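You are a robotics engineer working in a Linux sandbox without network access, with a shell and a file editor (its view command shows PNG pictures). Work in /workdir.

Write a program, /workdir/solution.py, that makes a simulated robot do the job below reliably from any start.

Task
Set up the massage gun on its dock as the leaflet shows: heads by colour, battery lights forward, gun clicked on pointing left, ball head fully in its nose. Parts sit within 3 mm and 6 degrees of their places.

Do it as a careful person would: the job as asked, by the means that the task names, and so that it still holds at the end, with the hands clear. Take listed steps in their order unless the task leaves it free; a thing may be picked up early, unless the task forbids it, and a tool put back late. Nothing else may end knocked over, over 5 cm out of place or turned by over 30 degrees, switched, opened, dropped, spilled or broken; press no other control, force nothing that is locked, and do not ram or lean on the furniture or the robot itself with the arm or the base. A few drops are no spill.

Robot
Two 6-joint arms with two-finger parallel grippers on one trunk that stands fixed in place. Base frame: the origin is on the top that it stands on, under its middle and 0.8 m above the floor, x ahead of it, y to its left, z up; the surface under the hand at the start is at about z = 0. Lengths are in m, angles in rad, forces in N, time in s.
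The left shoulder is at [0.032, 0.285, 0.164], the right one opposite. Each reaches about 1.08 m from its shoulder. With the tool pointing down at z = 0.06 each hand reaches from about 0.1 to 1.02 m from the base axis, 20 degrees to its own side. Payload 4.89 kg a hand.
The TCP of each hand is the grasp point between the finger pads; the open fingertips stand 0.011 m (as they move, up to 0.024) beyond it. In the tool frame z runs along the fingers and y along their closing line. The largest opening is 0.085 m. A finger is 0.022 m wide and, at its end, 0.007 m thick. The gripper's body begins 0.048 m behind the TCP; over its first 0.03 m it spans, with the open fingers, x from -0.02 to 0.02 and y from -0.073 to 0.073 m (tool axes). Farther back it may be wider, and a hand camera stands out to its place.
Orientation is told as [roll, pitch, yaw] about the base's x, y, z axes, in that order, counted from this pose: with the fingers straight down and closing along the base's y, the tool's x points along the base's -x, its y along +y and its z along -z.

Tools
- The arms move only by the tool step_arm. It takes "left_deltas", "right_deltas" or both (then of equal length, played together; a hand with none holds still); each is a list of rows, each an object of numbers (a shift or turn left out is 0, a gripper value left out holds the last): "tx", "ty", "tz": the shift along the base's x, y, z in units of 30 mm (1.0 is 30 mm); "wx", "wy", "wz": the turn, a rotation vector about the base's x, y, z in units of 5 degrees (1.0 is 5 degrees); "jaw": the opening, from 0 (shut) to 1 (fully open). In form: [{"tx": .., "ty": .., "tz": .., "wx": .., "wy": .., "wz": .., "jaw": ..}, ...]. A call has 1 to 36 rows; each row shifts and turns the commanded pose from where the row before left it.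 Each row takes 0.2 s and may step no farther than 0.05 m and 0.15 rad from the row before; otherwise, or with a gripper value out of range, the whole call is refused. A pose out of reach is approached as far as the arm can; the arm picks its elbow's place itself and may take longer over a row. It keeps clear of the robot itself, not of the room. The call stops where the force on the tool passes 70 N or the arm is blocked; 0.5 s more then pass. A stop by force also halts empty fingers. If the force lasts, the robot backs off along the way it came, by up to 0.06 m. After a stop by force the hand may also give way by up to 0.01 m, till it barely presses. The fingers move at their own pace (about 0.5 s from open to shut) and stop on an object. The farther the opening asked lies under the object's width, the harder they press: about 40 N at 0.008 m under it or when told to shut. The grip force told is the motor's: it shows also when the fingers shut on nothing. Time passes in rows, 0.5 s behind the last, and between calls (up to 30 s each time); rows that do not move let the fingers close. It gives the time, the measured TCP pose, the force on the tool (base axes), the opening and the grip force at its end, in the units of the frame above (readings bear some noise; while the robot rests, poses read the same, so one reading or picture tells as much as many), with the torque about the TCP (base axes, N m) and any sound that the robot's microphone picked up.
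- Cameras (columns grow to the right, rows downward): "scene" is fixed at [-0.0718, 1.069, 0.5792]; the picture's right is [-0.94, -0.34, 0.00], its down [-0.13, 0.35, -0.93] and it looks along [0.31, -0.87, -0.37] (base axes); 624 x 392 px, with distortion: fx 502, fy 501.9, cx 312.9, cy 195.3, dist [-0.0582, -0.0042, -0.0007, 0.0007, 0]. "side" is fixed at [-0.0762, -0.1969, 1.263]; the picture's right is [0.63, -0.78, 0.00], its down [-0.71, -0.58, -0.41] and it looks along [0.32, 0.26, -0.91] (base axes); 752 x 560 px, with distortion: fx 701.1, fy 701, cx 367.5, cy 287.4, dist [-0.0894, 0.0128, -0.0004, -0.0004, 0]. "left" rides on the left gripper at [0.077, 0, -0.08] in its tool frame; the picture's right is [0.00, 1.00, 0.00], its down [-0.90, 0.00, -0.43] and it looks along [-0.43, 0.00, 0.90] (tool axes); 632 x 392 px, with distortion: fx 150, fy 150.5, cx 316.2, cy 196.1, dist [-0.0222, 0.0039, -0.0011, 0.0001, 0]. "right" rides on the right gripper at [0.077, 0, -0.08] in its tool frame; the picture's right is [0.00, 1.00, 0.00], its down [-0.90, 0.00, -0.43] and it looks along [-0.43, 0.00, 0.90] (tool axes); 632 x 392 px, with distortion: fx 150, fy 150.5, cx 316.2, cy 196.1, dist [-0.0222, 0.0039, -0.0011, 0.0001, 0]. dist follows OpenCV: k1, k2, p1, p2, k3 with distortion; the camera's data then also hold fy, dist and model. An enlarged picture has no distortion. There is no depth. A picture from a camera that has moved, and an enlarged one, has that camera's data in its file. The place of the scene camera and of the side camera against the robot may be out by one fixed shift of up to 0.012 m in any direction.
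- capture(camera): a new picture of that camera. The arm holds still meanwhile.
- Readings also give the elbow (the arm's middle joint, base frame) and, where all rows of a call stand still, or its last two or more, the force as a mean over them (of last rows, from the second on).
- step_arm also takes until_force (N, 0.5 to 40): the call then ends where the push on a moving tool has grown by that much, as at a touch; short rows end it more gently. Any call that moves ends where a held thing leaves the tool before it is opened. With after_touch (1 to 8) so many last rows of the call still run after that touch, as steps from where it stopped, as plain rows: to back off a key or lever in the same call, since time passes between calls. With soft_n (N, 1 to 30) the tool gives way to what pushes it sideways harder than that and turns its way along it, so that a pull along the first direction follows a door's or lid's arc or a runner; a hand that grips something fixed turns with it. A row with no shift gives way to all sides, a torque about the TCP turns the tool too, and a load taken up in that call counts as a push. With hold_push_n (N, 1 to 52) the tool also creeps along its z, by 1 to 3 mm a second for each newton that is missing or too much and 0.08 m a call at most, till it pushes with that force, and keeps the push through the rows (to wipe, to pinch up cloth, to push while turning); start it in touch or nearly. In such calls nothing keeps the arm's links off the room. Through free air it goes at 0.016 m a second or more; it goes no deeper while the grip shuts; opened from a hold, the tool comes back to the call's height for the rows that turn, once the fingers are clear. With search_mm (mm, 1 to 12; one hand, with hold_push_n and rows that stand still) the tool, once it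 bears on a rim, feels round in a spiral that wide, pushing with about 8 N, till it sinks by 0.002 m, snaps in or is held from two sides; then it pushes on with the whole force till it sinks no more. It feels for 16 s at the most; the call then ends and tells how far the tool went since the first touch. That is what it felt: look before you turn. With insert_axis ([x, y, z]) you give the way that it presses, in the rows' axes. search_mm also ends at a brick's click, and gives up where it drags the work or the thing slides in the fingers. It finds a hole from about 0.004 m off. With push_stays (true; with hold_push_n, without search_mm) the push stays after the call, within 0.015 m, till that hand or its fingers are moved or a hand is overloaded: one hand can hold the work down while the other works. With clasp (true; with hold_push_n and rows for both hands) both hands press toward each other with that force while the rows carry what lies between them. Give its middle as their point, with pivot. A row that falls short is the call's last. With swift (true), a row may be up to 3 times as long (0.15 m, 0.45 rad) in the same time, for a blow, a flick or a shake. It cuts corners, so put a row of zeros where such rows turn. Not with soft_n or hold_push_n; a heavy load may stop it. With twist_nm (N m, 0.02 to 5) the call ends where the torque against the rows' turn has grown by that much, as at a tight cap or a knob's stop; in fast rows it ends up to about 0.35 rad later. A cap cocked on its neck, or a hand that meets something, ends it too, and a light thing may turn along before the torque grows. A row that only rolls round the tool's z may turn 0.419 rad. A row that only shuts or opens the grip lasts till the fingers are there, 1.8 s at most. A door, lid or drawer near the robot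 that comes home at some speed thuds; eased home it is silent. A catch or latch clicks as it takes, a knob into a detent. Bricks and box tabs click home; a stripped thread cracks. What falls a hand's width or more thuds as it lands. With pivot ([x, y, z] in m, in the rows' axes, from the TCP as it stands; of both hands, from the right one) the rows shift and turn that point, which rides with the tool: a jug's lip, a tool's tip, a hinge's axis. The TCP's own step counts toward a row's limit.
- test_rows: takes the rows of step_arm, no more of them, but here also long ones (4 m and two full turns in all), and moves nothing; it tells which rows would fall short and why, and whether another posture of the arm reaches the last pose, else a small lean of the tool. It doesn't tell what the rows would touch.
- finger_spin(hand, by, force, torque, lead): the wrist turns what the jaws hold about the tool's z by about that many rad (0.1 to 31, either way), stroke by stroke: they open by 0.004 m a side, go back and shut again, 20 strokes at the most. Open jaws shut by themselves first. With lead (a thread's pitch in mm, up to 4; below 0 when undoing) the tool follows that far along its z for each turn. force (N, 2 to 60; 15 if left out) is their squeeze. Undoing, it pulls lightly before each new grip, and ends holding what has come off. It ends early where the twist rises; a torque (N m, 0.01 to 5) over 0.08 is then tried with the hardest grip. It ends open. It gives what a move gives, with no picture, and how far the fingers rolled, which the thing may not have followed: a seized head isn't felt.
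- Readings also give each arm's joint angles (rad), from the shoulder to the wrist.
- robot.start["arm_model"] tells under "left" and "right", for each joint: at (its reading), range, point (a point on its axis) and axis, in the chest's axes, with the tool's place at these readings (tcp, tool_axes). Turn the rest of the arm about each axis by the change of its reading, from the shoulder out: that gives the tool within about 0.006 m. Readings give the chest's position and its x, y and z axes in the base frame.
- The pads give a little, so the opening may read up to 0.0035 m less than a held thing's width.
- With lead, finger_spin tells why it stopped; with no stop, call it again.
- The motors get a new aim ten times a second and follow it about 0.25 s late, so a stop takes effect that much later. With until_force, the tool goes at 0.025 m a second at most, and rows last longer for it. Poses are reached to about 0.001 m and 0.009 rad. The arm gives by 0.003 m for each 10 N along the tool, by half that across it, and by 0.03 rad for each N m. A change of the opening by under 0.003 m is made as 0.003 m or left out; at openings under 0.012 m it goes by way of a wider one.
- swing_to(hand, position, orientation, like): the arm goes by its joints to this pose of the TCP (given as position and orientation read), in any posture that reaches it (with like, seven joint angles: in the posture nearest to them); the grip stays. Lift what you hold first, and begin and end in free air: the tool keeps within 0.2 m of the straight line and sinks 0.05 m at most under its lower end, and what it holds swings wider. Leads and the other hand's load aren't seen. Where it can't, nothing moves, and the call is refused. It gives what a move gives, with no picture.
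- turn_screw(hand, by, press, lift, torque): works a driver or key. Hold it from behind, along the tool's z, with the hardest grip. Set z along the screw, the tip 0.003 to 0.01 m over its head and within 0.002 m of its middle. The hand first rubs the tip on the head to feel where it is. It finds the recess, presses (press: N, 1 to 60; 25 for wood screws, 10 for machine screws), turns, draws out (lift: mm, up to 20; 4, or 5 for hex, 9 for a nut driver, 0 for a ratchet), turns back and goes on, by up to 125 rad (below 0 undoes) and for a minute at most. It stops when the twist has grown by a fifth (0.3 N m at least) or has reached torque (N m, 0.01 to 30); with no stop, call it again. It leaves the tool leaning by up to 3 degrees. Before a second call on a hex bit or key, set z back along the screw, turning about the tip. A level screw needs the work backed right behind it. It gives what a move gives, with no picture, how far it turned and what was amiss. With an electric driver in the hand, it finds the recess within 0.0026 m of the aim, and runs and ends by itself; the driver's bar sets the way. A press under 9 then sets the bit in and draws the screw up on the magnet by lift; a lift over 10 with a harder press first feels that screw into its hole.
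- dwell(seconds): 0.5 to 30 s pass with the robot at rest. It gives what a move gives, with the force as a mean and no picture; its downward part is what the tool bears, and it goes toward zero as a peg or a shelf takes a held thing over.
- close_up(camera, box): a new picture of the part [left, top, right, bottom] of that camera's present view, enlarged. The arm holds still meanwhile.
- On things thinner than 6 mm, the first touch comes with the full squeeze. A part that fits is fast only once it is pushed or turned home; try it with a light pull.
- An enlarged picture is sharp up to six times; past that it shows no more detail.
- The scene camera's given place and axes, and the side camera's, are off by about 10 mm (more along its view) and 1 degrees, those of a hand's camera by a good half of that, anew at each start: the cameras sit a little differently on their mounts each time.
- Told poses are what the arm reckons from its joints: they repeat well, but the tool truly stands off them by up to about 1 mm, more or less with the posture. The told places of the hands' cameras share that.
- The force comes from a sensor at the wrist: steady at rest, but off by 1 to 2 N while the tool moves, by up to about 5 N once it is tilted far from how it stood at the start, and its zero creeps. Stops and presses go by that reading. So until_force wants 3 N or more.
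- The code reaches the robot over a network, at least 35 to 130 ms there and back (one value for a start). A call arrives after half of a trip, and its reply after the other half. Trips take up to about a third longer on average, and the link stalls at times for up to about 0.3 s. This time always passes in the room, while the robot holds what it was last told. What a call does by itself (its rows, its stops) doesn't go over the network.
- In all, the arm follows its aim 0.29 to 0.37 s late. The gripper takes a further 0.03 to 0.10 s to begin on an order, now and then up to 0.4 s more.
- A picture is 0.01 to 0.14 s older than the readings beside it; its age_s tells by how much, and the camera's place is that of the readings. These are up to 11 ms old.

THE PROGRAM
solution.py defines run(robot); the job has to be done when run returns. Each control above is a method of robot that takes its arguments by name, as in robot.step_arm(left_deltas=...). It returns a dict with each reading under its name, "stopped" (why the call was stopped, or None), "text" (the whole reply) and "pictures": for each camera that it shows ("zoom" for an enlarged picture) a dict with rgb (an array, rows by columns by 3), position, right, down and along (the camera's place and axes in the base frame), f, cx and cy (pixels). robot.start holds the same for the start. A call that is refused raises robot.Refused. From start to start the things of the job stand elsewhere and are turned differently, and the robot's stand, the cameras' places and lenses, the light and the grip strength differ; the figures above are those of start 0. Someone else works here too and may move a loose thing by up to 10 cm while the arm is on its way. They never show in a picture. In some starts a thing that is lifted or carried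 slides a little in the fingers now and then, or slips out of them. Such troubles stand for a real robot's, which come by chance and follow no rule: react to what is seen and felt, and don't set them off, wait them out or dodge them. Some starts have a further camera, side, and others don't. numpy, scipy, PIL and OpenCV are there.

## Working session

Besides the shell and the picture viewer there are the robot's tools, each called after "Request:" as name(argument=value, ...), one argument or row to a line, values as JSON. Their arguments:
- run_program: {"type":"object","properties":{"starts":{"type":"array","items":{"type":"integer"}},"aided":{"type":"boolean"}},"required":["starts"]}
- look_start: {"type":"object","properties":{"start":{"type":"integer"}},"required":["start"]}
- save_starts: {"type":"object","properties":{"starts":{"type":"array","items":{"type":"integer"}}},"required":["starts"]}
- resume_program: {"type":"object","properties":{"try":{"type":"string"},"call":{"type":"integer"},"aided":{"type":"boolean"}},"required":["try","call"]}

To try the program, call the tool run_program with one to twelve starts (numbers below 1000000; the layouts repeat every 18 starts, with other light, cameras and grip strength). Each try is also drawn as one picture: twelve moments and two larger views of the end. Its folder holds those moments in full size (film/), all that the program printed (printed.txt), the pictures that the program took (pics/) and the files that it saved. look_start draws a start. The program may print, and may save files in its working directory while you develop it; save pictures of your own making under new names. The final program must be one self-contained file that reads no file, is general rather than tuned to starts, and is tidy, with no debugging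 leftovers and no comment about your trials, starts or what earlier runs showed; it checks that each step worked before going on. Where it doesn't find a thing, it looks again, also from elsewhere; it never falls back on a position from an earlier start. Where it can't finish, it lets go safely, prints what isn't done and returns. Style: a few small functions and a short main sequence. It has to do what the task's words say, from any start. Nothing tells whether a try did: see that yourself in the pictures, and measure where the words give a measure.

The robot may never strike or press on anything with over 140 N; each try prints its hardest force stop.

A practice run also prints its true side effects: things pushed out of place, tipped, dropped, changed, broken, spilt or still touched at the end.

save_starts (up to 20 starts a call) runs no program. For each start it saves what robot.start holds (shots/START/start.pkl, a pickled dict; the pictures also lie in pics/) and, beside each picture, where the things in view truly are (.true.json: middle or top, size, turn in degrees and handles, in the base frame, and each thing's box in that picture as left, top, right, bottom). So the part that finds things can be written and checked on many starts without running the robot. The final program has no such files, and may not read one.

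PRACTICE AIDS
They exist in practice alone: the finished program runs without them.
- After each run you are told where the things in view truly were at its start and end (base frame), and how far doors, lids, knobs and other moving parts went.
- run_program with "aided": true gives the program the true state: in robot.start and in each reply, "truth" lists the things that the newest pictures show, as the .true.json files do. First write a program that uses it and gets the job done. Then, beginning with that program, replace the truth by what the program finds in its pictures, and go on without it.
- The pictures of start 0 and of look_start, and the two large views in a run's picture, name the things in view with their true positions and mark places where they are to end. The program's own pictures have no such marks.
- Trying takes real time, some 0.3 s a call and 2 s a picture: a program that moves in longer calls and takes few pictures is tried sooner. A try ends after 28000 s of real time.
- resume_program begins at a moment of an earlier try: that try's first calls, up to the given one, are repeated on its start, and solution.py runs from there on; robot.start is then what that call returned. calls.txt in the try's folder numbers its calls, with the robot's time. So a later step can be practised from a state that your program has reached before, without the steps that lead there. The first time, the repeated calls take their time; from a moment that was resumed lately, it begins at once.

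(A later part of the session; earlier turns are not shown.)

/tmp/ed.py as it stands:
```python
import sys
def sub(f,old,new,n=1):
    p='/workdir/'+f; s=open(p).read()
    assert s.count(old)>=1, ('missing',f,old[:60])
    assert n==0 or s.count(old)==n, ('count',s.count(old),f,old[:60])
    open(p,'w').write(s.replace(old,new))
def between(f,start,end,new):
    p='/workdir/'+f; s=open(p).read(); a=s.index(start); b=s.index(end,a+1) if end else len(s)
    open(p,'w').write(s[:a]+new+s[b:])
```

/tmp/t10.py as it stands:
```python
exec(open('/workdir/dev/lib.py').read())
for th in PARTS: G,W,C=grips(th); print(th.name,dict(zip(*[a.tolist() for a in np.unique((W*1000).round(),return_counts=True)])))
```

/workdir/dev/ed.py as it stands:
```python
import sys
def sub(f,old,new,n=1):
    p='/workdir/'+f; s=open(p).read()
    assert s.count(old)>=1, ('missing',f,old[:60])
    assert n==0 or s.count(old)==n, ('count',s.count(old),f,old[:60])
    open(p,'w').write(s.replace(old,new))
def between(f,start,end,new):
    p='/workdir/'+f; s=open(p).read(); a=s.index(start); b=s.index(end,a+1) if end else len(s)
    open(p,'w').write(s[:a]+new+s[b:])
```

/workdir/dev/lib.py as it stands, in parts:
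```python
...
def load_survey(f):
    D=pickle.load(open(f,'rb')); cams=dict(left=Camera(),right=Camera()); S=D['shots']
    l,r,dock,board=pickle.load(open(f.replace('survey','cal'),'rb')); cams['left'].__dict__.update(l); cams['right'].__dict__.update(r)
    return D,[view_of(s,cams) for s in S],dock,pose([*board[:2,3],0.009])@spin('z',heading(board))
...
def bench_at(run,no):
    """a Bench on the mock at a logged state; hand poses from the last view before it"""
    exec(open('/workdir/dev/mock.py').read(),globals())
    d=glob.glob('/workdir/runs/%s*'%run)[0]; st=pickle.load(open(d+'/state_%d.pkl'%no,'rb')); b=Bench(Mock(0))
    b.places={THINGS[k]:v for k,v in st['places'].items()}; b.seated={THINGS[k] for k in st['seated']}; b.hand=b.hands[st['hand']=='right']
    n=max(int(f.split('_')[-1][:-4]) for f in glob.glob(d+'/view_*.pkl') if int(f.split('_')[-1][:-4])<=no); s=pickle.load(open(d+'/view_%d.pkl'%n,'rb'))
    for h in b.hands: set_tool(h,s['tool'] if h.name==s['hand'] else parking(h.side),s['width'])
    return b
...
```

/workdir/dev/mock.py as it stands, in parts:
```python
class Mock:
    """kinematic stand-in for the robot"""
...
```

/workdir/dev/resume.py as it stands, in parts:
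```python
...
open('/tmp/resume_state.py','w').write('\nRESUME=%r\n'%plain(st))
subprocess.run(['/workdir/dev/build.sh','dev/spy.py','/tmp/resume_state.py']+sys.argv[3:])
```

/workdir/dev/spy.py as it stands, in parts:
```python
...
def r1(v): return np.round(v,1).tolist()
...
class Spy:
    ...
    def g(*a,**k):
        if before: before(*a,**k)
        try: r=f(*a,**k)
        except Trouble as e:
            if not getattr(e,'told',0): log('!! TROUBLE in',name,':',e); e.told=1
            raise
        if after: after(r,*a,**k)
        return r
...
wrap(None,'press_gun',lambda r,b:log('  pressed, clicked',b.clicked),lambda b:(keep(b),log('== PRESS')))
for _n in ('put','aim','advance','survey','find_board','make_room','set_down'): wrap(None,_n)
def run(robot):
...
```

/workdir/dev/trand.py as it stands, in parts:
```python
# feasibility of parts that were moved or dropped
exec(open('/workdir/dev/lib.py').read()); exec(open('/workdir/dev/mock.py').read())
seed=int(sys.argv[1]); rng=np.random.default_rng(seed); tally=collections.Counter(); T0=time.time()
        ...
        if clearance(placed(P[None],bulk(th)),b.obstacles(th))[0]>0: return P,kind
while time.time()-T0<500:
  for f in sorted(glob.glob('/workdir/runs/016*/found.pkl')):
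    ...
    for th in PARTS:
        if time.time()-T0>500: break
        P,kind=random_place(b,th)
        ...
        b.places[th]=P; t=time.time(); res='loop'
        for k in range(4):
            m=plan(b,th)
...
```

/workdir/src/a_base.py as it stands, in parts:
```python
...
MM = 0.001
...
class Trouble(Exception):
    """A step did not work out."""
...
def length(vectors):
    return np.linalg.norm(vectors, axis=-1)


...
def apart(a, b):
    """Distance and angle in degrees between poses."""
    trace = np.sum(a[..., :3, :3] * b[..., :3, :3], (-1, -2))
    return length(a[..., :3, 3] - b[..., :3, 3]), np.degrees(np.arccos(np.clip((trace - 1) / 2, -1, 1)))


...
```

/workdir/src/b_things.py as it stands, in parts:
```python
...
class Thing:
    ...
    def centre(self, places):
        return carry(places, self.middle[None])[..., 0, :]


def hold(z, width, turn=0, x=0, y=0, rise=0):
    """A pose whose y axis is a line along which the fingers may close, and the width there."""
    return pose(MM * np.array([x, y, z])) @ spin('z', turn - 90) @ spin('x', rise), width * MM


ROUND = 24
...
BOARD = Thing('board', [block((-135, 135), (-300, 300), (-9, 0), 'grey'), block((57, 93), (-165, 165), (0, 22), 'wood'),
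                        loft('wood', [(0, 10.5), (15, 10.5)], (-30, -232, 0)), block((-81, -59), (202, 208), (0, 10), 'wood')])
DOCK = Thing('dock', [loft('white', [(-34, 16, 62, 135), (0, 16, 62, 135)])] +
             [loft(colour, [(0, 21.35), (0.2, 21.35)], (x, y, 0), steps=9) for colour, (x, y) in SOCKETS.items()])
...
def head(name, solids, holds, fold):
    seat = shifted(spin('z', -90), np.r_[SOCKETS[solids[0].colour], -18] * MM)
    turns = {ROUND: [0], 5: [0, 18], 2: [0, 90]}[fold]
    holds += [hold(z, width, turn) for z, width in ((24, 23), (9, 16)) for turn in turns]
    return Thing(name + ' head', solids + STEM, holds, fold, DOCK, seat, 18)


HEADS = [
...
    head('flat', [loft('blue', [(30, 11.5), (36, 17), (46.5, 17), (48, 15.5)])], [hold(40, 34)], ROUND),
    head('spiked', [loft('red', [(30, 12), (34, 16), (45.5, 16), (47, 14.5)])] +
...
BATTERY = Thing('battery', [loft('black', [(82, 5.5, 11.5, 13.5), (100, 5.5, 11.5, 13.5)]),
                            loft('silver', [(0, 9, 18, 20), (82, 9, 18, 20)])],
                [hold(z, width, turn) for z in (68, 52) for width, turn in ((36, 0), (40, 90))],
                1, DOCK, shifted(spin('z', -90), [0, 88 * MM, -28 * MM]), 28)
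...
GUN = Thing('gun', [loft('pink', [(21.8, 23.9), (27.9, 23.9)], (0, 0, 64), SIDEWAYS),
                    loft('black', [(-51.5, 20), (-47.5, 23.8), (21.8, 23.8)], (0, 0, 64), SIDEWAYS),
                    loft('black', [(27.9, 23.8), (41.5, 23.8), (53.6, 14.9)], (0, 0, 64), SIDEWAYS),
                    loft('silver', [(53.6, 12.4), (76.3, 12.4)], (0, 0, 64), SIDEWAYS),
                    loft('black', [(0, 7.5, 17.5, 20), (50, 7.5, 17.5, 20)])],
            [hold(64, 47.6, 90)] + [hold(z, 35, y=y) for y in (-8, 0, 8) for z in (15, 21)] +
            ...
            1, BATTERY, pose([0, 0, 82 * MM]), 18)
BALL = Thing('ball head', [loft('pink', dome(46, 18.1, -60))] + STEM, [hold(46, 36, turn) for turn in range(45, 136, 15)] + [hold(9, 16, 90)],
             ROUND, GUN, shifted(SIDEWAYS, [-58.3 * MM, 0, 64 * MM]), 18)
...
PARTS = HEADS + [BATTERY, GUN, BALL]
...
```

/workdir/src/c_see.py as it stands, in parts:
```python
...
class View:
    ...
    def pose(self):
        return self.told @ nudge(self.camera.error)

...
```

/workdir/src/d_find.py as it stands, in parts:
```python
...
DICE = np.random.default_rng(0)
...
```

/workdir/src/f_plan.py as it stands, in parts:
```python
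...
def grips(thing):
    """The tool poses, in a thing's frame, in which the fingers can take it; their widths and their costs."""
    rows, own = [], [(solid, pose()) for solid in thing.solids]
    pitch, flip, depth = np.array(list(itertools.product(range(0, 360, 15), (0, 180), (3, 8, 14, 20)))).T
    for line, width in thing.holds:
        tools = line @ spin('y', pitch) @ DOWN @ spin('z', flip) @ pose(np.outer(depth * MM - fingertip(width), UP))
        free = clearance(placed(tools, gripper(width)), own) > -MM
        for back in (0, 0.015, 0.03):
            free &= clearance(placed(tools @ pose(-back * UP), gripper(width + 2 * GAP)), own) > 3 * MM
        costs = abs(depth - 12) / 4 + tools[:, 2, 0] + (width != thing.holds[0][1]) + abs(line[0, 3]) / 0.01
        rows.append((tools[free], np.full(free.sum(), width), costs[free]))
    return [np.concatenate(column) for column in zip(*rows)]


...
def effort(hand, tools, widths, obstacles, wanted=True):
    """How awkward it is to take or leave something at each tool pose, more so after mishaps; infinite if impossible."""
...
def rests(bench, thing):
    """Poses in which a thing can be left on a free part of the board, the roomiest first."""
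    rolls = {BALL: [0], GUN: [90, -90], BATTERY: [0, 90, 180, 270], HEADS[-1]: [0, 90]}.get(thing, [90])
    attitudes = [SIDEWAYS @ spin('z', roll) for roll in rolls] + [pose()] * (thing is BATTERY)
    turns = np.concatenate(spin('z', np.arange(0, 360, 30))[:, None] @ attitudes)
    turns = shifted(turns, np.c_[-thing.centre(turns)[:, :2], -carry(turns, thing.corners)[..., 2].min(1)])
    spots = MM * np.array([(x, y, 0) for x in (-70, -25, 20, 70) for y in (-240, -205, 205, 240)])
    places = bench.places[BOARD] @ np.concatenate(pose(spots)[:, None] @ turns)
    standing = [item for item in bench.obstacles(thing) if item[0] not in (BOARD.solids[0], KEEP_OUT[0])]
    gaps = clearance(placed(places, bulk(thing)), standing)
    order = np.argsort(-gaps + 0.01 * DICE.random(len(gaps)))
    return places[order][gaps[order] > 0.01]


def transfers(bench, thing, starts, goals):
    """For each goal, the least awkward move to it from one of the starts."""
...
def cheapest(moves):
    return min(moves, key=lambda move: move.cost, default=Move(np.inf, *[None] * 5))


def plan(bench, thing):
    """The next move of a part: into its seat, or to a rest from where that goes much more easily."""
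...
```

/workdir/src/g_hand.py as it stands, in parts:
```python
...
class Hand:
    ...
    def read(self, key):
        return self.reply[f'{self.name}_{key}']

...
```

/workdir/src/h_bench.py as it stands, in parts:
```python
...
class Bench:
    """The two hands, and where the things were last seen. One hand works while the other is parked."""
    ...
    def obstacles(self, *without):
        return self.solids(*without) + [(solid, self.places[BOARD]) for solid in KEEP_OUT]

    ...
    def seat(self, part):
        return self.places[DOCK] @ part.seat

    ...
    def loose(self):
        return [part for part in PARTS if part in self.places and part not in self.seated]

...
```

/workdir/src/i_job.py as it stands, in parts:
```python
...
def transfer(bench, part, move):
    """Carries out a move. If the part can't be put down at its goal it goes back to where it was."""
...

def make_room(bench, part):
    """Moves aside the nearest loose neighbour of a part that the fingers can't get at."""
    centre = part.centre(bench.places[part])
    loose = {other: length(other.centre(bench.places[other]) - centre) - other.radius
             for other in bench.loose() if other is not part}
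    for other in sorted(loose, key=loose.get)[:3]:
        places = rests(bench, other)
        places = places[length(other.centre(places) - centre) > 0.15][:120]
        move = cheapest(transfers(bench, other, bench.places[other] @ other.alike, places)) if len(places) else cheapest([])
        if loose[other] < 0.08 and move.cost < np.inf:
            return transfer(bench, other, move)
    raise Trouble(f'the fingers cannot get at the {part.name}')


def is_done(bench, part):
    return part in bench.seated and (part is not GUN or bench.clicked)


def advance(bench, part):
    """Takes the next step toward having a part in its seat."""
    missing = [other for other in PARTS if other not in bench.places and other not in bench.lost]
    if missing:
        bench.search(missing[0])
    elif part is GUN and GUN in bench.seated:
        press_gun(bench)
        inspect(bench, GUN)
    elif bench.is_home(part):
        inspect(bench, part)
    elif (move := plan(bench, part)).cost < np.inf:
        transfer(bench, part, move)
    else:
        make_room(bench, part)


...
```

```bash
cd /workdir && cat > /tmp/sum.py <<'EOF'
import re,collections,sys
C=collections.Counter()
for f in ('/tmp/r1.txt','/tmp/r2.txt'):
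    for l in open(f):
        m=re.match(r'\d+ (\w+) head lying (\w+) at board \[([^\]]*)\]',l)
        if m:
            x,y,z=map(float,m.group(3).split()); zone='on dock' if z>40 else 'gap' if 5<x<60 and abs(y)<150 else 'behind rack' if x>93 and abs(y)<175 else 'other'
            C[zone,m.group(2)]+=1; C[m.group(1),m.group(2)]+=1
print(sorted(C.items()))
EOF
python3 /tmp/sum.py; cat > /tmp/e5.py <<'EOF'
exec(open('/workdir/dev/ed.py').read())
sub('src/b_things.py','''    turns = {ROUND: [0], 5: [0, 18], 2: [0, 90]}[fold]
    holds += [hold(z, width, turn) for z, width in ((24, 23), (9, 16)) for turn in turns]
''','''    tall = max(solid.high[2] for solid in solids) / MM
    holds += [hold(z, width, turn) for z, width in ((24, 23), (6, 16)) for turn in {ROUND: [0], 5: [0, 18], 2: [0, 90]}[fold]]
    holds += [hold(tall / 2, tall, rise=90)]
''')
sub('src/b_things.py',"+ [hold(9, 16, 90)],","+ [hold(6, 16, 90)],")
sub('src/f_plan.py',"[pose()] * (thing is BATTERY)","[pose()] * (thing in (BATTERY, GUN))")
sub('src/f_plan.py',"    order = np.argsort(-gaps + 0.01 * DICE.random(len(gaps)))","    unsteady = (thing is GUN) * places[:, 2, 2]\n    order = np.argsort(unsteady - gaps + 0.01 * DICE.random(len(gaps)))")
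sub('dev/trand.py',"time.time()-T0<500","time.time()-T0<400"); sub('dev/trand.py',"time.time()-T0>500","time.time()-T0>400")
EOF
python3 /tmp/e5.py; python3 /tmp/t10.py | head -3;  (timeout 500 python3 dev/trand.py 1 > /tmp/r1.txt 2>&1 &); timeout 490 python3 dev/trand.py 2 > /tmp/r2.txt 2>&1; sleep 15; tail -qn1 /tmp/r1.txt /tmp/r2.txt; python3 /tmp/sum.py
```

```text
[(('ball', 'NOPICK'), 6), (('behind rack', 'NONE'), 6), (('behind rack', 'NOPICK'), 26), (('bullet', 'NOPICK'), 9), (('cushion', 'NOPICK'), 25), (('flat', 'NONE'), 1), (('flat', 'NOPICK'), 10), (('fork', 'NONE'), 1), (('fork', 'NOPICK'), 11), (('gap', 'NOPICK'), 29), (('on dock', 'NONE'), 14), (('on dock', 'NOPICK'), 8), (('other', 'NONE'), 2), (('other', 'NOPICK'), 23), (('spiked', 'NONE'), 3), (('spiked', 'NOPICK'), 14), (('wedge', 'NONE'), 17), (('wedge', 'NOPICK'), 11)]
fork head {16.0: 32, 17.0: 10, 23.0: 194, 42.0: 192, 67.0: 192}
bullet head {16.0: 16, 23.0: 42, 26.0: 192, 68.0: 192}
flat head {16.0: 16, 23.0: 16, 34.0: 192, 48.0: 192}
ball lying ok0 15; battery lying ok0 1; battery lying ok1 14; gun side+1 ok0 5; gun side+1 ok1 2; gun side-1 NONE 5; gun side-1 ok1 3; head lying NONE 5; head lying NOPICK 9; head lying ok0 31; head lying ok1 47
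ball lying NOPICK 1; ball lying ok0 13; battery lying NOPICK 1; battery lying ok0 2; battery lying ok1 11; gun side+1 ok0 3; gun side+1 ok1 3; gun side-1 NONE 2; gun side-1 ok1 6; head lying NONE 7; head lying NOPICK 4; head lying ok0 30; head lying ok1 48
[(('ball', 'NOPICK'), 1), (('behind rack', 'NONE'), 4), (('behind rack', 'NOPICK'), 2), (('bullet', 'NOPICK'), 1), (('cushion', 'NOPICK'), 5), (('fork', 'NOPICK'), 2), (('gap', 'NONE'), 1), (('gap', 'NOPICK'), 8), (('on dock', 'NONE'), 5), (('other', 'NONE'), 2), (('other', 'NOPICK'), 4), (('spiked', 'NONE'), 2), (('spiked', 'NOPICK'), 2), (('wedge', 'NONE'), 10), (('wedge', 'NOPICK'), 3)]
```

```bash
cd /workdir && python3 - <<'EOF'
exec(open('/workdir/dev/ed.py').read())
sub('src/f_plan.py',"(width != thing.holds[0][1])","ranks.index(width)")
sub('src/f_plan.py',"    pitch, flip, depth =","    ranks = list(dict.fromkeys(width for _, width in thing.holds))\n    pitch, flip, depth =")
EOF
grep -hE "wedge.*NONE|gun.*NONE" /tmp/r1.txt /tmp/r2.txt | cut -c1-105 | head -12; cat > /tmp/t11.py <<'EOF'
exec(open('/workdir/dev/lib.py').read()); exec(open('/workdir/dev/mock.py').read())
f='/workdir/runs/016_start188/found.pkl'; D,V,dock,board=load_survey(f.replace('found','survey')); F=pickle.load(open(f,'rb'))
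for th in (HEADS[5],GUN):
    b=Bench(Mock(0)); b.places={BOARD:board,DOCK:dock,**{t:F[t.name] for t in PARTS}}
    for t in PARTS[:PARTS.index(th)]: b.places[t]=b.seat(t); b.seated.add(t)
    R=rests(b,th); on=np.array([m.cost for m in transfers(b,th,b.seat(th)@th.alike,R)]); key=[tuple(r[2,:3].round().astype(int).tolist()) for r in R]
    for k in set(key): s=np.array([x==k for x in key]); print(th.name,'up axis',k,s.sum(),'with a way on',np.isfinite(on[s]).sum(),on[s].min().round(1))
    G,W,C=grips(th)
    for h in b.hands: e=effort(h,(b.seat(th)@th.alike)[:,None]@G,W,b.obstacles(th)); ok=np.isfinite(e).any(0); print('  ',h.name,sorted({(round(w*1000),*g[:3,2].round(1).tolist()) for g,w in zip(G[ok],W[ok]) if abs(g[2,2])<0.72}))
EOF
python3 /tmp/t11.py | cut -c1-400
```

```text
191 wedge head lying NONE at board [132.  54.  16.] axis [0.8 0.6 0. ] x [ 0.  0. -1.] Y0 -0.05 [('batte'
193 wedge head lying NONE at board [-28.  79.  50.] axis [0.5 0.8 0. ] x [-0. -0.  1.] Y0 -0.00 [('batte'
193 gun side-1 NONE at board [  39. -269.   24.] axis [-0.5 -0.9  0.1] x [-0.9  0.5  0. ] Y0 -0.00 [('bal
196 gun side-1 NONE at board [  74. -254.   24.] axis [-0.7 -0.7  0.1] x [-0.7  0.7  0. ] Y0 0.00 [('ball
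189 gun side-1 NONE at board [  84. -255.   24.] axis [ 0.9 -0.4  0.1] x [-0.4 -0.9  0. ] Y0 -0.05 [('bal
192 gun side-1 NONE at board [ -99. -267.   24.] axis [-0.6  0.8  0.1] x [0.8 0.6 0. ] Y0 -0.15 [('ball '
193 wedge head lying NONE at board [129.  61.  16.] axis [-0.4 -0.9  0. ] x [-0. -0. -1.] Y0 -0.00 [('bat
197 gun side-1 NONE at board [-124. -202.   24.] axis [ 0.5 -0.9  0.1] x [-0.9 -0.5  0. ] Y0 -0.05 [('bal
188 wedge head lying NONE at board [-88.  46.  50.] axis [-0.8  0.6  0. ] x [ 0. -0.  1.] Y0 -0.05 [('bal
ball lying ok0 15; battery lying ok0 1; battery lying ok1 14; gun side+1 ok0 5; gun side+1 ok1 2; gun sid
188 wedge head lying NONE at board [-51.  63.  50.] axis [-1.  -0.3  0. ] x [0. 0. 1.] Y0 -0.05 [('ball '
189 wedge head lying NONE at board [ 16. 182.  16.] axis [-0.8  0.6  0. ] x [-0.  0. -1.] Y0 -0.05 [('bal
wedge head up axis (1, 0, 0) 59 with a way on 0 inf
wedge head up axis (0, -1, 0) 45 with a way on 10 16.1
   left [(32, 0.0, -0.7, -0.7), (32, -0.0, 0.7, -0.7)]
   right [(32, 0.0, -0.7, -0.7), (32, -0.0, 0.7, -0.7)]
gun up axis (0, -1, 0) 34 with a way on 0 inf
gun up axis (0, 0, 1) 114 with a way on 114 0.7
gun up axis (0, 1, 0) 32 with a way on 23 8.9
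   left [(35, 0.0, -0.9, -0.5), (35, 0.0, -0.7, -0.7), (48, -0.7, 0.0, -0.7), (48, 0.7, 0.0, -0.7)]
   right [(35, 0.0, -0.9, -0.5), (35, 0.0, -0.7, -0.7), (48, -0.9, 0.0, -0.5), (48, -0.7, 0.0, -0.7)]
```

```bash
cd /workdir && cat > /tmp/e6.py <<'EOF'
exec(open('/workdir/dev/ed.py').read())
between('src/i_job.py','def make_room(bench, part):','def is_done(','')
sub('src/i_job.py','''    elif (move := plan(bench, part)).cost < np.inf:
        transfer(bench, part, move)
    else:
        make_room(bench, part)
''','''    elif (move := plan(bench, part)).cost < np.inf:
        transfer(bench, part, move)
    else:
        transfer(bench, *way_round(bench, part))
''')
open('/workdir/src/f_plan.py','a').write('''

def way_round(bench, part):
    """For a part that has no plan: a thing to move away, the part itself or a neighbour of it or its seat, and the move."""
    seats, ends = bench.seat(part) @ part.alike, part.centre(np.array([bench.places[part], bench.seat(part)]))
    gaps = {other: length(other.centre(bench.places[other]) - ends).min() - other.radius for other in bench.loose()}
    seat_free = cheapest(transfers(bench, part, seats, seats[:1])).cost < np.inf
    for thing in sorted(gaps, key=lambda other: -1 if other is part else gaps[other])[not seat_free:4]:
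        places = rests(bench, thing)
        places = places[length(thing.centre(places)[:, None] - ends).min(1) > 0.12][:120]
        if gaps[thing] < 0.08 and len(places):
            move = cheapest(transfers(bench, thing, bench.places[thing] @ thing.alike, places))
            if move.cost < np.inf:
                return thing, move
    raise Trouble(f'the fingers cannot get at the {part.name}')
''')
sub('dev/spy.py',"'make_room'","'way_round'")
between('dev/trand.py',"        for k in range(4):","        tally[",'''        keep=dict(b.places)
        for k in range(6):
            m=plan(b,th); o=th
            if m.cost==np.inf:
                try: o,m=way_round(b,th)
                except Trouble: res='NONE'; break
            b.places[o]=m.goal; b.hand=m.hand
            if o is th and apart(m.goal,b.seat(th))[0]<1e-6: res='ok%d'%k; break
        b.places=keep
''')
sub('dev/trand.py',"        if time.time()-T0>400: break\n","        if time.time()-T0>400: break\n        if th in HEADS[:5] and rng.random()<.5: b.places[th]=b.seat(th); b.seated.add(th); continue\n")
EOF
python3 /tmp/e6.py; (timeout 550 python3 dev/trand.py 3 > /tmp/r1.txt 2>&1 &); timeout 540 python3 dev/trand.py 4 > /tmp/r2.txt 2>&1; sleep 25; cut -c1-330 /tmp/r1.txt /tmp/r2.txt | sed 's/  */ /g'
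```

```text
188 wedge head lying NONE at board [33. 68. 16.] axis [0.5 0.9 0. ] x [-0. -0. 1.] Y0 -0.05 [('ball ', 193)] 5s
193 battery lying NONE at board [-26. 252. 19.] axis [-0.1 1. 0. ] x [ 0. -0. 1.] Y0 -0.00 [('ball ', 48)] 10s
193 ball head lying NONE at board [-90. 194. 19.] axis [-0.9 0.5 0. ] x [ 0. -0. 1.] Y0 -0.00 [] 7s
197 ball head lying NONE at board [-76. 167. 19.] axis [ 0.7 -0.8 0. ] x [-0. 0. 1.] Y0 -0.05 [] 8s
188 flat head lying NONE at board [ 28. -58. 18.] axis [0.6 0.8 0. ] x [-0.8 0.6 -0. ] Y0 -0.05 [('cushi', 55)] 19s
192 flat head lying NONE at board [110. 16. 18.] axis [ 0.3 -0.9 0. ] x [ 0.9 0.3 -0. ] Y0 -0.15 [('spike', 39)] 22s
193 bullet head lying NONE at board [ 29. -15. 13.] axis [-0.4 0.9 0. ] x [ 0. 0. -1.] Y0 -0.00 [('flat ', 49)] 17s
193 battery lying NONE at board [-29. 219. 19.] axis [0.4 0.9 0. ] x [-0. -0. 1.] Y0 -0.00 [('ball ', 43)] 7s
196 flat head lying NONE at board [33. 24. 18.] axis [-0.4 0.9 0. ] x [ 0. 0. -1.] Y0 0.00 [('spike', 44)] 13s
196 wedge head lying NONE at board [42. 10. 16.] axis [-0.2 1. 0. ] x [ 0. -0. 1.] Y0 0.00 [('ball ', 247)] 3s
188 wedge head lying NONE at board [116. 106. 12.] axis [ 0.4 -0.9 0. ] x [ 0.9 0.4 -0. ] Y0 -0.05 [('batte', 212)] 3s
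191 wedge head lying loop at board [-13. 78. 50.] axis [-0.2 -1. 0. ] x [0. 0. 1.] Y0 -0.05 [('ball ', 167)] 24s
ball lying NONE 2; ball lying ok0 14; battery lying NONE 2; battery lying ok0 4; battery lying ok1 10; gun side+1 ok0 4; gun side+1 ok1 4; gun side-1 ok1 6; gun side-1 ok2 2; head lying NONE 7; head lying loop 1; head lying ok0 20; head lying ok1 26; head lying ok2 1; head lying ok3 1; head lying ok4 2
193 wedge head lying NONE at board [22. 90. 16.] axis [-0.1 -1. 0. ] x [0. 0. 1.] Y0 -0.00 [('batte', 101)] 11s
196 wedge head lying loop at board [106. -17. 16.] axis [ 0. -1. 0.] x [-0. 0. 1.] Y0 0.00 [('gun', 242)] 26s
188 flat head lying NONE at board [31. 62. 18.] axis [-0.4 -0.9 0. ] x [-0.9 0.4 0. ] Y0 -0.05 [('wedge', 52)] 18s
193 wedge head lying loop at board [-15. 53. 50.] axis [-0.4 0.9 0. ] x [ 0. -0. 1.] Y0 -0.00 [('batte', 128)] 22s
196 wedge head lying NONE at board [-68. -80. 50.] axis [-1. 0.1 0. ] x [ 0. -0. 1.] Y0 0.00 [('gun', 199)] 3s
188 spiked head lying NONE at board [24. 21. 16.] axis [0.3 0.9 0. ] x [-0. -0. 1.] Y0 -0.05 [('wedge', 82)] 7s
188 cushion head lying NONE at board [121. -59. 18.] axis [-0.5 -0.9 0. ] x [-0. -0. -1.] Y0 -0.05 [('wedge', 151)] 5s
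189 cushion head lying NONE at board [-70. -71. 52.] axis [-0.9 0.4 0. ] x [ 0. -0. 1.] Y0 -0.05 [('gun', 215)] 8s
191 wedge head lying NONE at board [42. 60. 16.] axis [0.3 1. 0. ] x [-0. -0. 1.] Y0 -0.05 [('batte', 202)] 4s
ball lying ok0 17; battery lying ok0 7; battery lying ok1 10; gun side+1 ok0 4; gun side+1 ok1 5; gun side-1 ok1 4; gun side-1 ok2 4; head lying NONE 7; head lying loop 2; head lying ok0 21; head lying ok1 32; head lying ok2 3; head lying ok4 2
```

```bash
cd /workdir && wc -l src/*.py && cat dev/build.sh && ls runs 2>/dev/null | tail; ls
```

```text
  136 src/a_base.py
   87 src/b_things.py
  193 src/c_see.py
  135 src/d_find.py
  118 src/e_reach.py
  103 src/f_plan.py
  135 src/g_hand.py
  158 src/h_bench.py
  222 src/i_job.py
 1287 total
#!/bin/sh
# usage: dev/build.sh [extra dev files appended]
cd /workdir && cat src/*.py "$@" | python3 -c "import sys; open('solution.py','w').write(sys.stdin.read().rstrip()+'\n')" && python3 -c "import ast;ast.parse(open('solution.py').read())" && wc -l solution.py
020_start215
021_start216
021_start217
021_start219
021_start222
021_start223
021_start226
021_start229
021_start230
021_start231
dev
pics
runs
shots
solution.py
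src
start0
view
```

```bash
cd /workdir && cat src/a_base.py src/b_things.py
```

```text
"""Sets up the massage gun on its dock: six heads by colour, battery, gun, ball head.

The hand cameras are calibrated on the dock. Every part is found by fitting its outline to
pictures, carried with a grasp that is clear at both ends, and checked where it was put.
Poses are 4x4 matrices in the base frame and lengths are metres; shape tables are millimetres.
"""
import collections
import contextlib
import functools
import itertools

import cv2
import numpy as np
from scipy import ndimage
from scipy.spatial import ConvexHull
from scipy.spatial.transform import Rotation

MM = 0.001
UP = np.array([0.0, 0.0, 1.0])
RAYS = Rotation.random(60, random_state=0).apply(UP)


class Trouble(Exception):
    """A step did not work out."""


# ---------------------------------------------------------------- poses

def pose(position=(0, 0, 0), axes=np.eye(3)):
    position, axes = np.asarray(position, float), np.asarray(axes, float)
    out = np.zeros(np.broadcast_shapes(position.shape[:-1], axes.shape[:-2]) + (4, 4))
    out[..., :3, :3], out[..., :3, 3], out[..., 3, 3] = axes, position, 1
    return out


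def spin(axis, degrees):
    """The turn(s) about the x, y or z axis."""
    vector = np.multiply.outer(np.radians(degrees), np.eye(3)['xyz'.index(axis)])
    return pose(axes=Rotation.from_rotvec(vector).as_matrix())


def nudge(step):
    """The pose(s) for a shift followed by a rotation vector."""
    step = np.asarray(step, float)
    return pose(step[..., :3], Rotation.from_rotvec(step[..., 3:]).as_matrix())


def shifted(poses, shift):
    return pose(shift) @ poses


def carry(poses, points):
    return points @ np.swapaxes(poses[..., :3, :3], -1, -2) + poses[..., None, :3, 3]


def inverse(poses):
    return np.linalg.inv(poses)


def length(vectors):
    return np.linalg.norm(vectors, axis=-1)


def unit(vectors):
    return vectors / np.maximum(length(vectors), 1e-9)[..., None]


def angle(a, b):
    return np.degrees(np.arccos(np.clip(np.sum(unit(a) * unit(b), -1), -1, 1)))


def apart(a, b):
    """Distance and angle in degrees between poses."""
    trace = np.sum(a[..., :3, :3] * b[..., :3, :3], (-1, -2))
    return length(a[..., :3, 3] - b[..., :3, 3]), np.degrees(np.arccos(np.clip((trace - 1) / 2, -1, 1)))


def heading(poses):
    return np.degrees(np.arctan2(poses[..., 1, 0], poses[..., 0, 0]))


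def level(place, height):
    return shifted(spin('z', heading(place)), [*place[:2, 3], height])


def ramp(value, low, high):
    return np.clip((value - low) / (high - low), 0, 1)


# ---------------------------------------------------------------- shapes

class Solid:
    """A convex piece of one colour."""

    def __init__(self, colour, corners):
        hull = ConvexHull(corners)
        self.colour = colour
        self.corners = hull.points[hull.vertices]
        self.planes = np.unique(hull.equations.round(6), axis=0)
        self.low, self.high = self.corners.min(0), self.corners.max(0)
        self.middle = (self.low + self.high) / 2
        self.rough = self.corners[np.unique((RAYS @ self.corners.T).argmax(1))]

    def distance(self, points):
        return (points @ self.planes[:, :3].T + self.planes[:, 3]).max(-1)

    def hides(self, eye, points):
        """Whether the solid lies between the eye and each of the points."""
        start = self.planes[:, :3] @ eye + self.planes[:, 3] + 0.15 * MM
        rate = (points - eye) @ self.planes[:, :3].T + 1e-12
        enter = np.where(rate < 0, -start / rate, 0).max(-1)
        leave = np.where(rate > 0, -start / rate, 1).min(-1)
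        return np.maximum(enter, 0) < np.minimum(leave, 1)


def loft(colour, sections, at=(0, 0, 0), turn=np.eye(4), steps=7):
    """A solid through sections (z, radius) or (z, corner radius, half x, half y)."""
    arc = np.linspace(0, np.pi / 2, steps)
    corners = []
    for z, radius, *half in sections:
        quarter = np.subtract(half or [radius, radius], radius) + radius * np.c_[np.cos(arc), np.sin(arc)]
        corners += [np.c_[quarter * signs, np.full(steps, z)] for signs in itertools.product((1, -1), repeat=2)]
    return Solid(colour, (carry(turn, np.vstack(corners)) + at) * MM)


def block(xs, ys, zs, colour=None):
    return Solid(colour, np.array(list(itertools.product(xs, ys, zs))) * MM)


def prism(profile, half_width):
    return Solid(None, np.array([(x, y, z) for x, z in profile for y in (-half_width, half_width)]) * MM)


def dome(z, radius, first=0, height=None):
    return [(z + (height or radius) * np.sin(a), radius * np.cos(a)) for a in np.radians(np.arange(first, 91, 15))]

# ---------------------------------------------------------------- the things of the job

class Thing:
    """A rigid thing. Its first solid is the one to look for; it enters its seat along its own -z.

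    holds: where the fingers may close on it, the best first; fold: how many turns about z look alike;
    seat: its place on its base, kept as seen from the dock; depth: how far it goes in there.
    """

    def __init__(self, name, solids, holds=(), fold=1, base=None, seat=np.eye(4), depth=0):
        self.name, self.solids, self.holds, self.fold = name, solids, holds, fold
        self.base, self.seat, self.depth = base, base.seat @ seat if base else seat, depth * MM
        self.corners = np.vstack([solid.corners for solid in solids])
        self.middle = (self.corners.min(0) + self.corners.max(0)) / 2
        self.radius = length(self.corners - self.middle).max()
        self.alike = spin('z', np.arange(fold) * 360 / fold)

    def centre(self, places):
        return carry(places, self.middle[None])[..., 0, :]


def hold(z, width, turn=0, x=0, y=0, rise=0):
    """A pose whose y axis is a line along which the fingers may close, and the width there."""
    return pose(MM * np.array([x, y, z])) @ spin('z', turn - 90) @ spin('x', rise), width * MM


ROUND = 24
BOARD_TOP, DOCK_TOP = 9 * MM, 43 * MM
SOCKETS = {'green': (29, -102), 'orange': (29, -45), 'blue': (29, 12),
           'red': (-29, -102), 'yellow': (-29, -45), 'purple': (-29, 12)}
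BOARD = Thing('board', [block((-135, 135), (-300, 300), (-9, 0), 'grey'), block((57, 93), (-165, 165), (0, 22), 'wood'),
                        loft('wood', [(0, 10.5), (15, 10.5)], (-30, -232, 0)), block((-81, -59), (202, 208), (0, 10), 'wood')])
DOCK = Thing('dock', [loft('white', [(-34, 16, 62, 135), (0, 16, 62, 135)])] +
             [loft(colour, [(0, 21.35), (0.2, 21.35)], (x, y, 0), steps=9) for colour, (x, y) in SOCKETS.items()])
STEM = [loft('black', [(18, 11.5), (30, 11.5)]), loft('black', [(0, 6.8), (1.2, 8), (18, 8)])]
SIDEWAYS = spin('y', -90)


def head(name, solids, holds, fold):
    seat = shifted(spin('z', -90), np.r_[SOCKETS[solids[0].colour], -18] * MM)
    tall = max(solid.high[2] for solid in solids) / MM
    holds += [hold(z, width, turn) for z, width in ((24, 23), (6, 16)) for turn in {ROUND: [0], 5: [0, 18], 2: [0, 90]}[fold]]
    holds += [hold(tall / 2, tall, rise=90)]
    return Thing(name + ' head', solids + STEM, holds, fold, DOCK, seat, 18)


HEADS = [
    head('fork', [loft('green', [(30.3, 3, 18, 5.7), (33.3, 6, 21, 8.7), (39, 6, 21, 8.7), (42, 3, 18, 5.7)])] +
         [loft('green', [(37, 8)] + dome(59, 8), (x, 0, 0)) for x in (-13, 13)], [hold(40, 17, 90), hold(40, 42)], 2),
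    head('bullet', [loft('orange', [(30, 12.5)] + dome(38, 12.9, height=30))], [hold(38, 25.5)], ROUND),
    head('flat', [loft('blue', [(30, 11.5), (36, 17), (46.5, 17), (48, 15.5)])], [hold(40, 34)], ROUND),
    head('spiked', [loft('red', [(30, 12), (34, 16), (45.5, 16), (47, 14.5)])] +
         [loft('spike', [(47, 3.6), (51, 3.6), (55, 0.3)], spin('z', turn)[:3, 0] * -out, steps=4)
          for turn, out in [(0, 0)] + [(72 * k, 11) for k in range(5)]], [hold(39, 32, turn) for turn in (0, 12, 24)], 5),
    head('cushion', [loft('yellow', [(30, 12), (34, 17), (49, 17), (52, 15), (56, 0.5)])], [hold(41, 34)], ROUND),
    head('wedge', [loft('purple', [(30, 1.5, 14.5, 9.1), (32, 3, 16, 10.6), (64, 2.4, 16, 3.2), (66, 0.8, 14.5, 1.7)])],
         [hold(41, 32)], 2)]
BATTERY = Thing('battery', [loft('black', [(82, 5.5, 11.5, 13.5), (100, 5.5, 11.5, 13.5)]),
                            loft('silver', [(0, 9, 18, 20), (82, 9, 18, 20)])],
                [hold(z, width, turn) for z in (68, 52) for width, turn in ((36, 0), (40, 90))],
                1, DOCK, shifted(spin('z', -90), [0, 88 * MM, -28 * MM]), 28)
LIGHTS = MM * np.array([(x, -20.3, z) for x in (-1, 0, 1) for z in range(53, 74)])
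GUN = Thing('gun', [loft('pink', [(21.8, 23.9), (27.9, 23.9)], (0, 0, 64), SIDEWAYS),
                    loft('black', [(-51.5, 20), (-47.5, 23.8), (21.8, 23.8)], (0, 0, 64), SIDEWAYS),
                    loft('black', [(27.9, 23.8), (41.5, 23.8), (53.6, 14.9)], (0, 0, 64), SIDEWAYS),
                    loft('silver', [(53.6, 12.4), (76.3, 12.4)], (0, 0, 64), SIDEWAYS),
                    loft('black', [(0, 7.5, 17.5, 20), (50, 7.5, 17.5, 20)])],
            [hold(64, 47.6, 90)] + [hold(z, 35, y=y) for y in (-8, 0, 8) for z in (15, 21)] +
            [hold(64, width, 90, x, rise=90) for x, width in ((-33, 47.6), (35, 47.6), (41, 47.6), (-66, 24.8))],
            1, BATTERY, pose([0, 0, 82 * MM]), 18)
BALL = Thing('ball head', [loft('pink', dome(46, 18.1, -60))] + STEM, [hold(46, 36, turn) for turn in range(45, 136, 15)] + [hold(6, 16, 90)],
             ROUND, GUN, shifted(SIDEWAYS, [-58.3 * MM, 0, 64 * MM]), 18)
BALL.alike = BALL.alike[:1]  # It hangs straightest in the nose when it stays the same way up.
PARTS = HEADS + [BATTERY, GUN, BALL]

# Round the board the bench is cluttered: the hands keep out of these spaces, given from the board's middle.
KEEP_OUT = [block((-400, 500), (-900, 900), (-60, -9)),
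            prism([(158, -9), (310, 260), (400, 260), (400, -9)], 235),
            block((360, 500), (-900, 900), (0, 800)), block((-40, 500), (-900, 900), (770, 800)),
            block((-140, 140), (360, 560), (-9, 70)), block((160, 360), (300, 560), (-9, 70)),
            block((-130, -45), (-480, -320), (-9, 55)), block((-45, 60), (-430, -325), (-9, 26)),
            block((65, 175), (-400, -330), (-9, 220)), block((185, 360), (-490, -335), (-9, 325)),
            block((-140, 360), (-700, -430), (-9, 80))]
UNSEEN = block((-200, 200), (-400, 400), (0, 105))
MAST = prism([(-200, 0), (55, 0), (55, 200), (-30, 900), (-200, 900)], 50)
```

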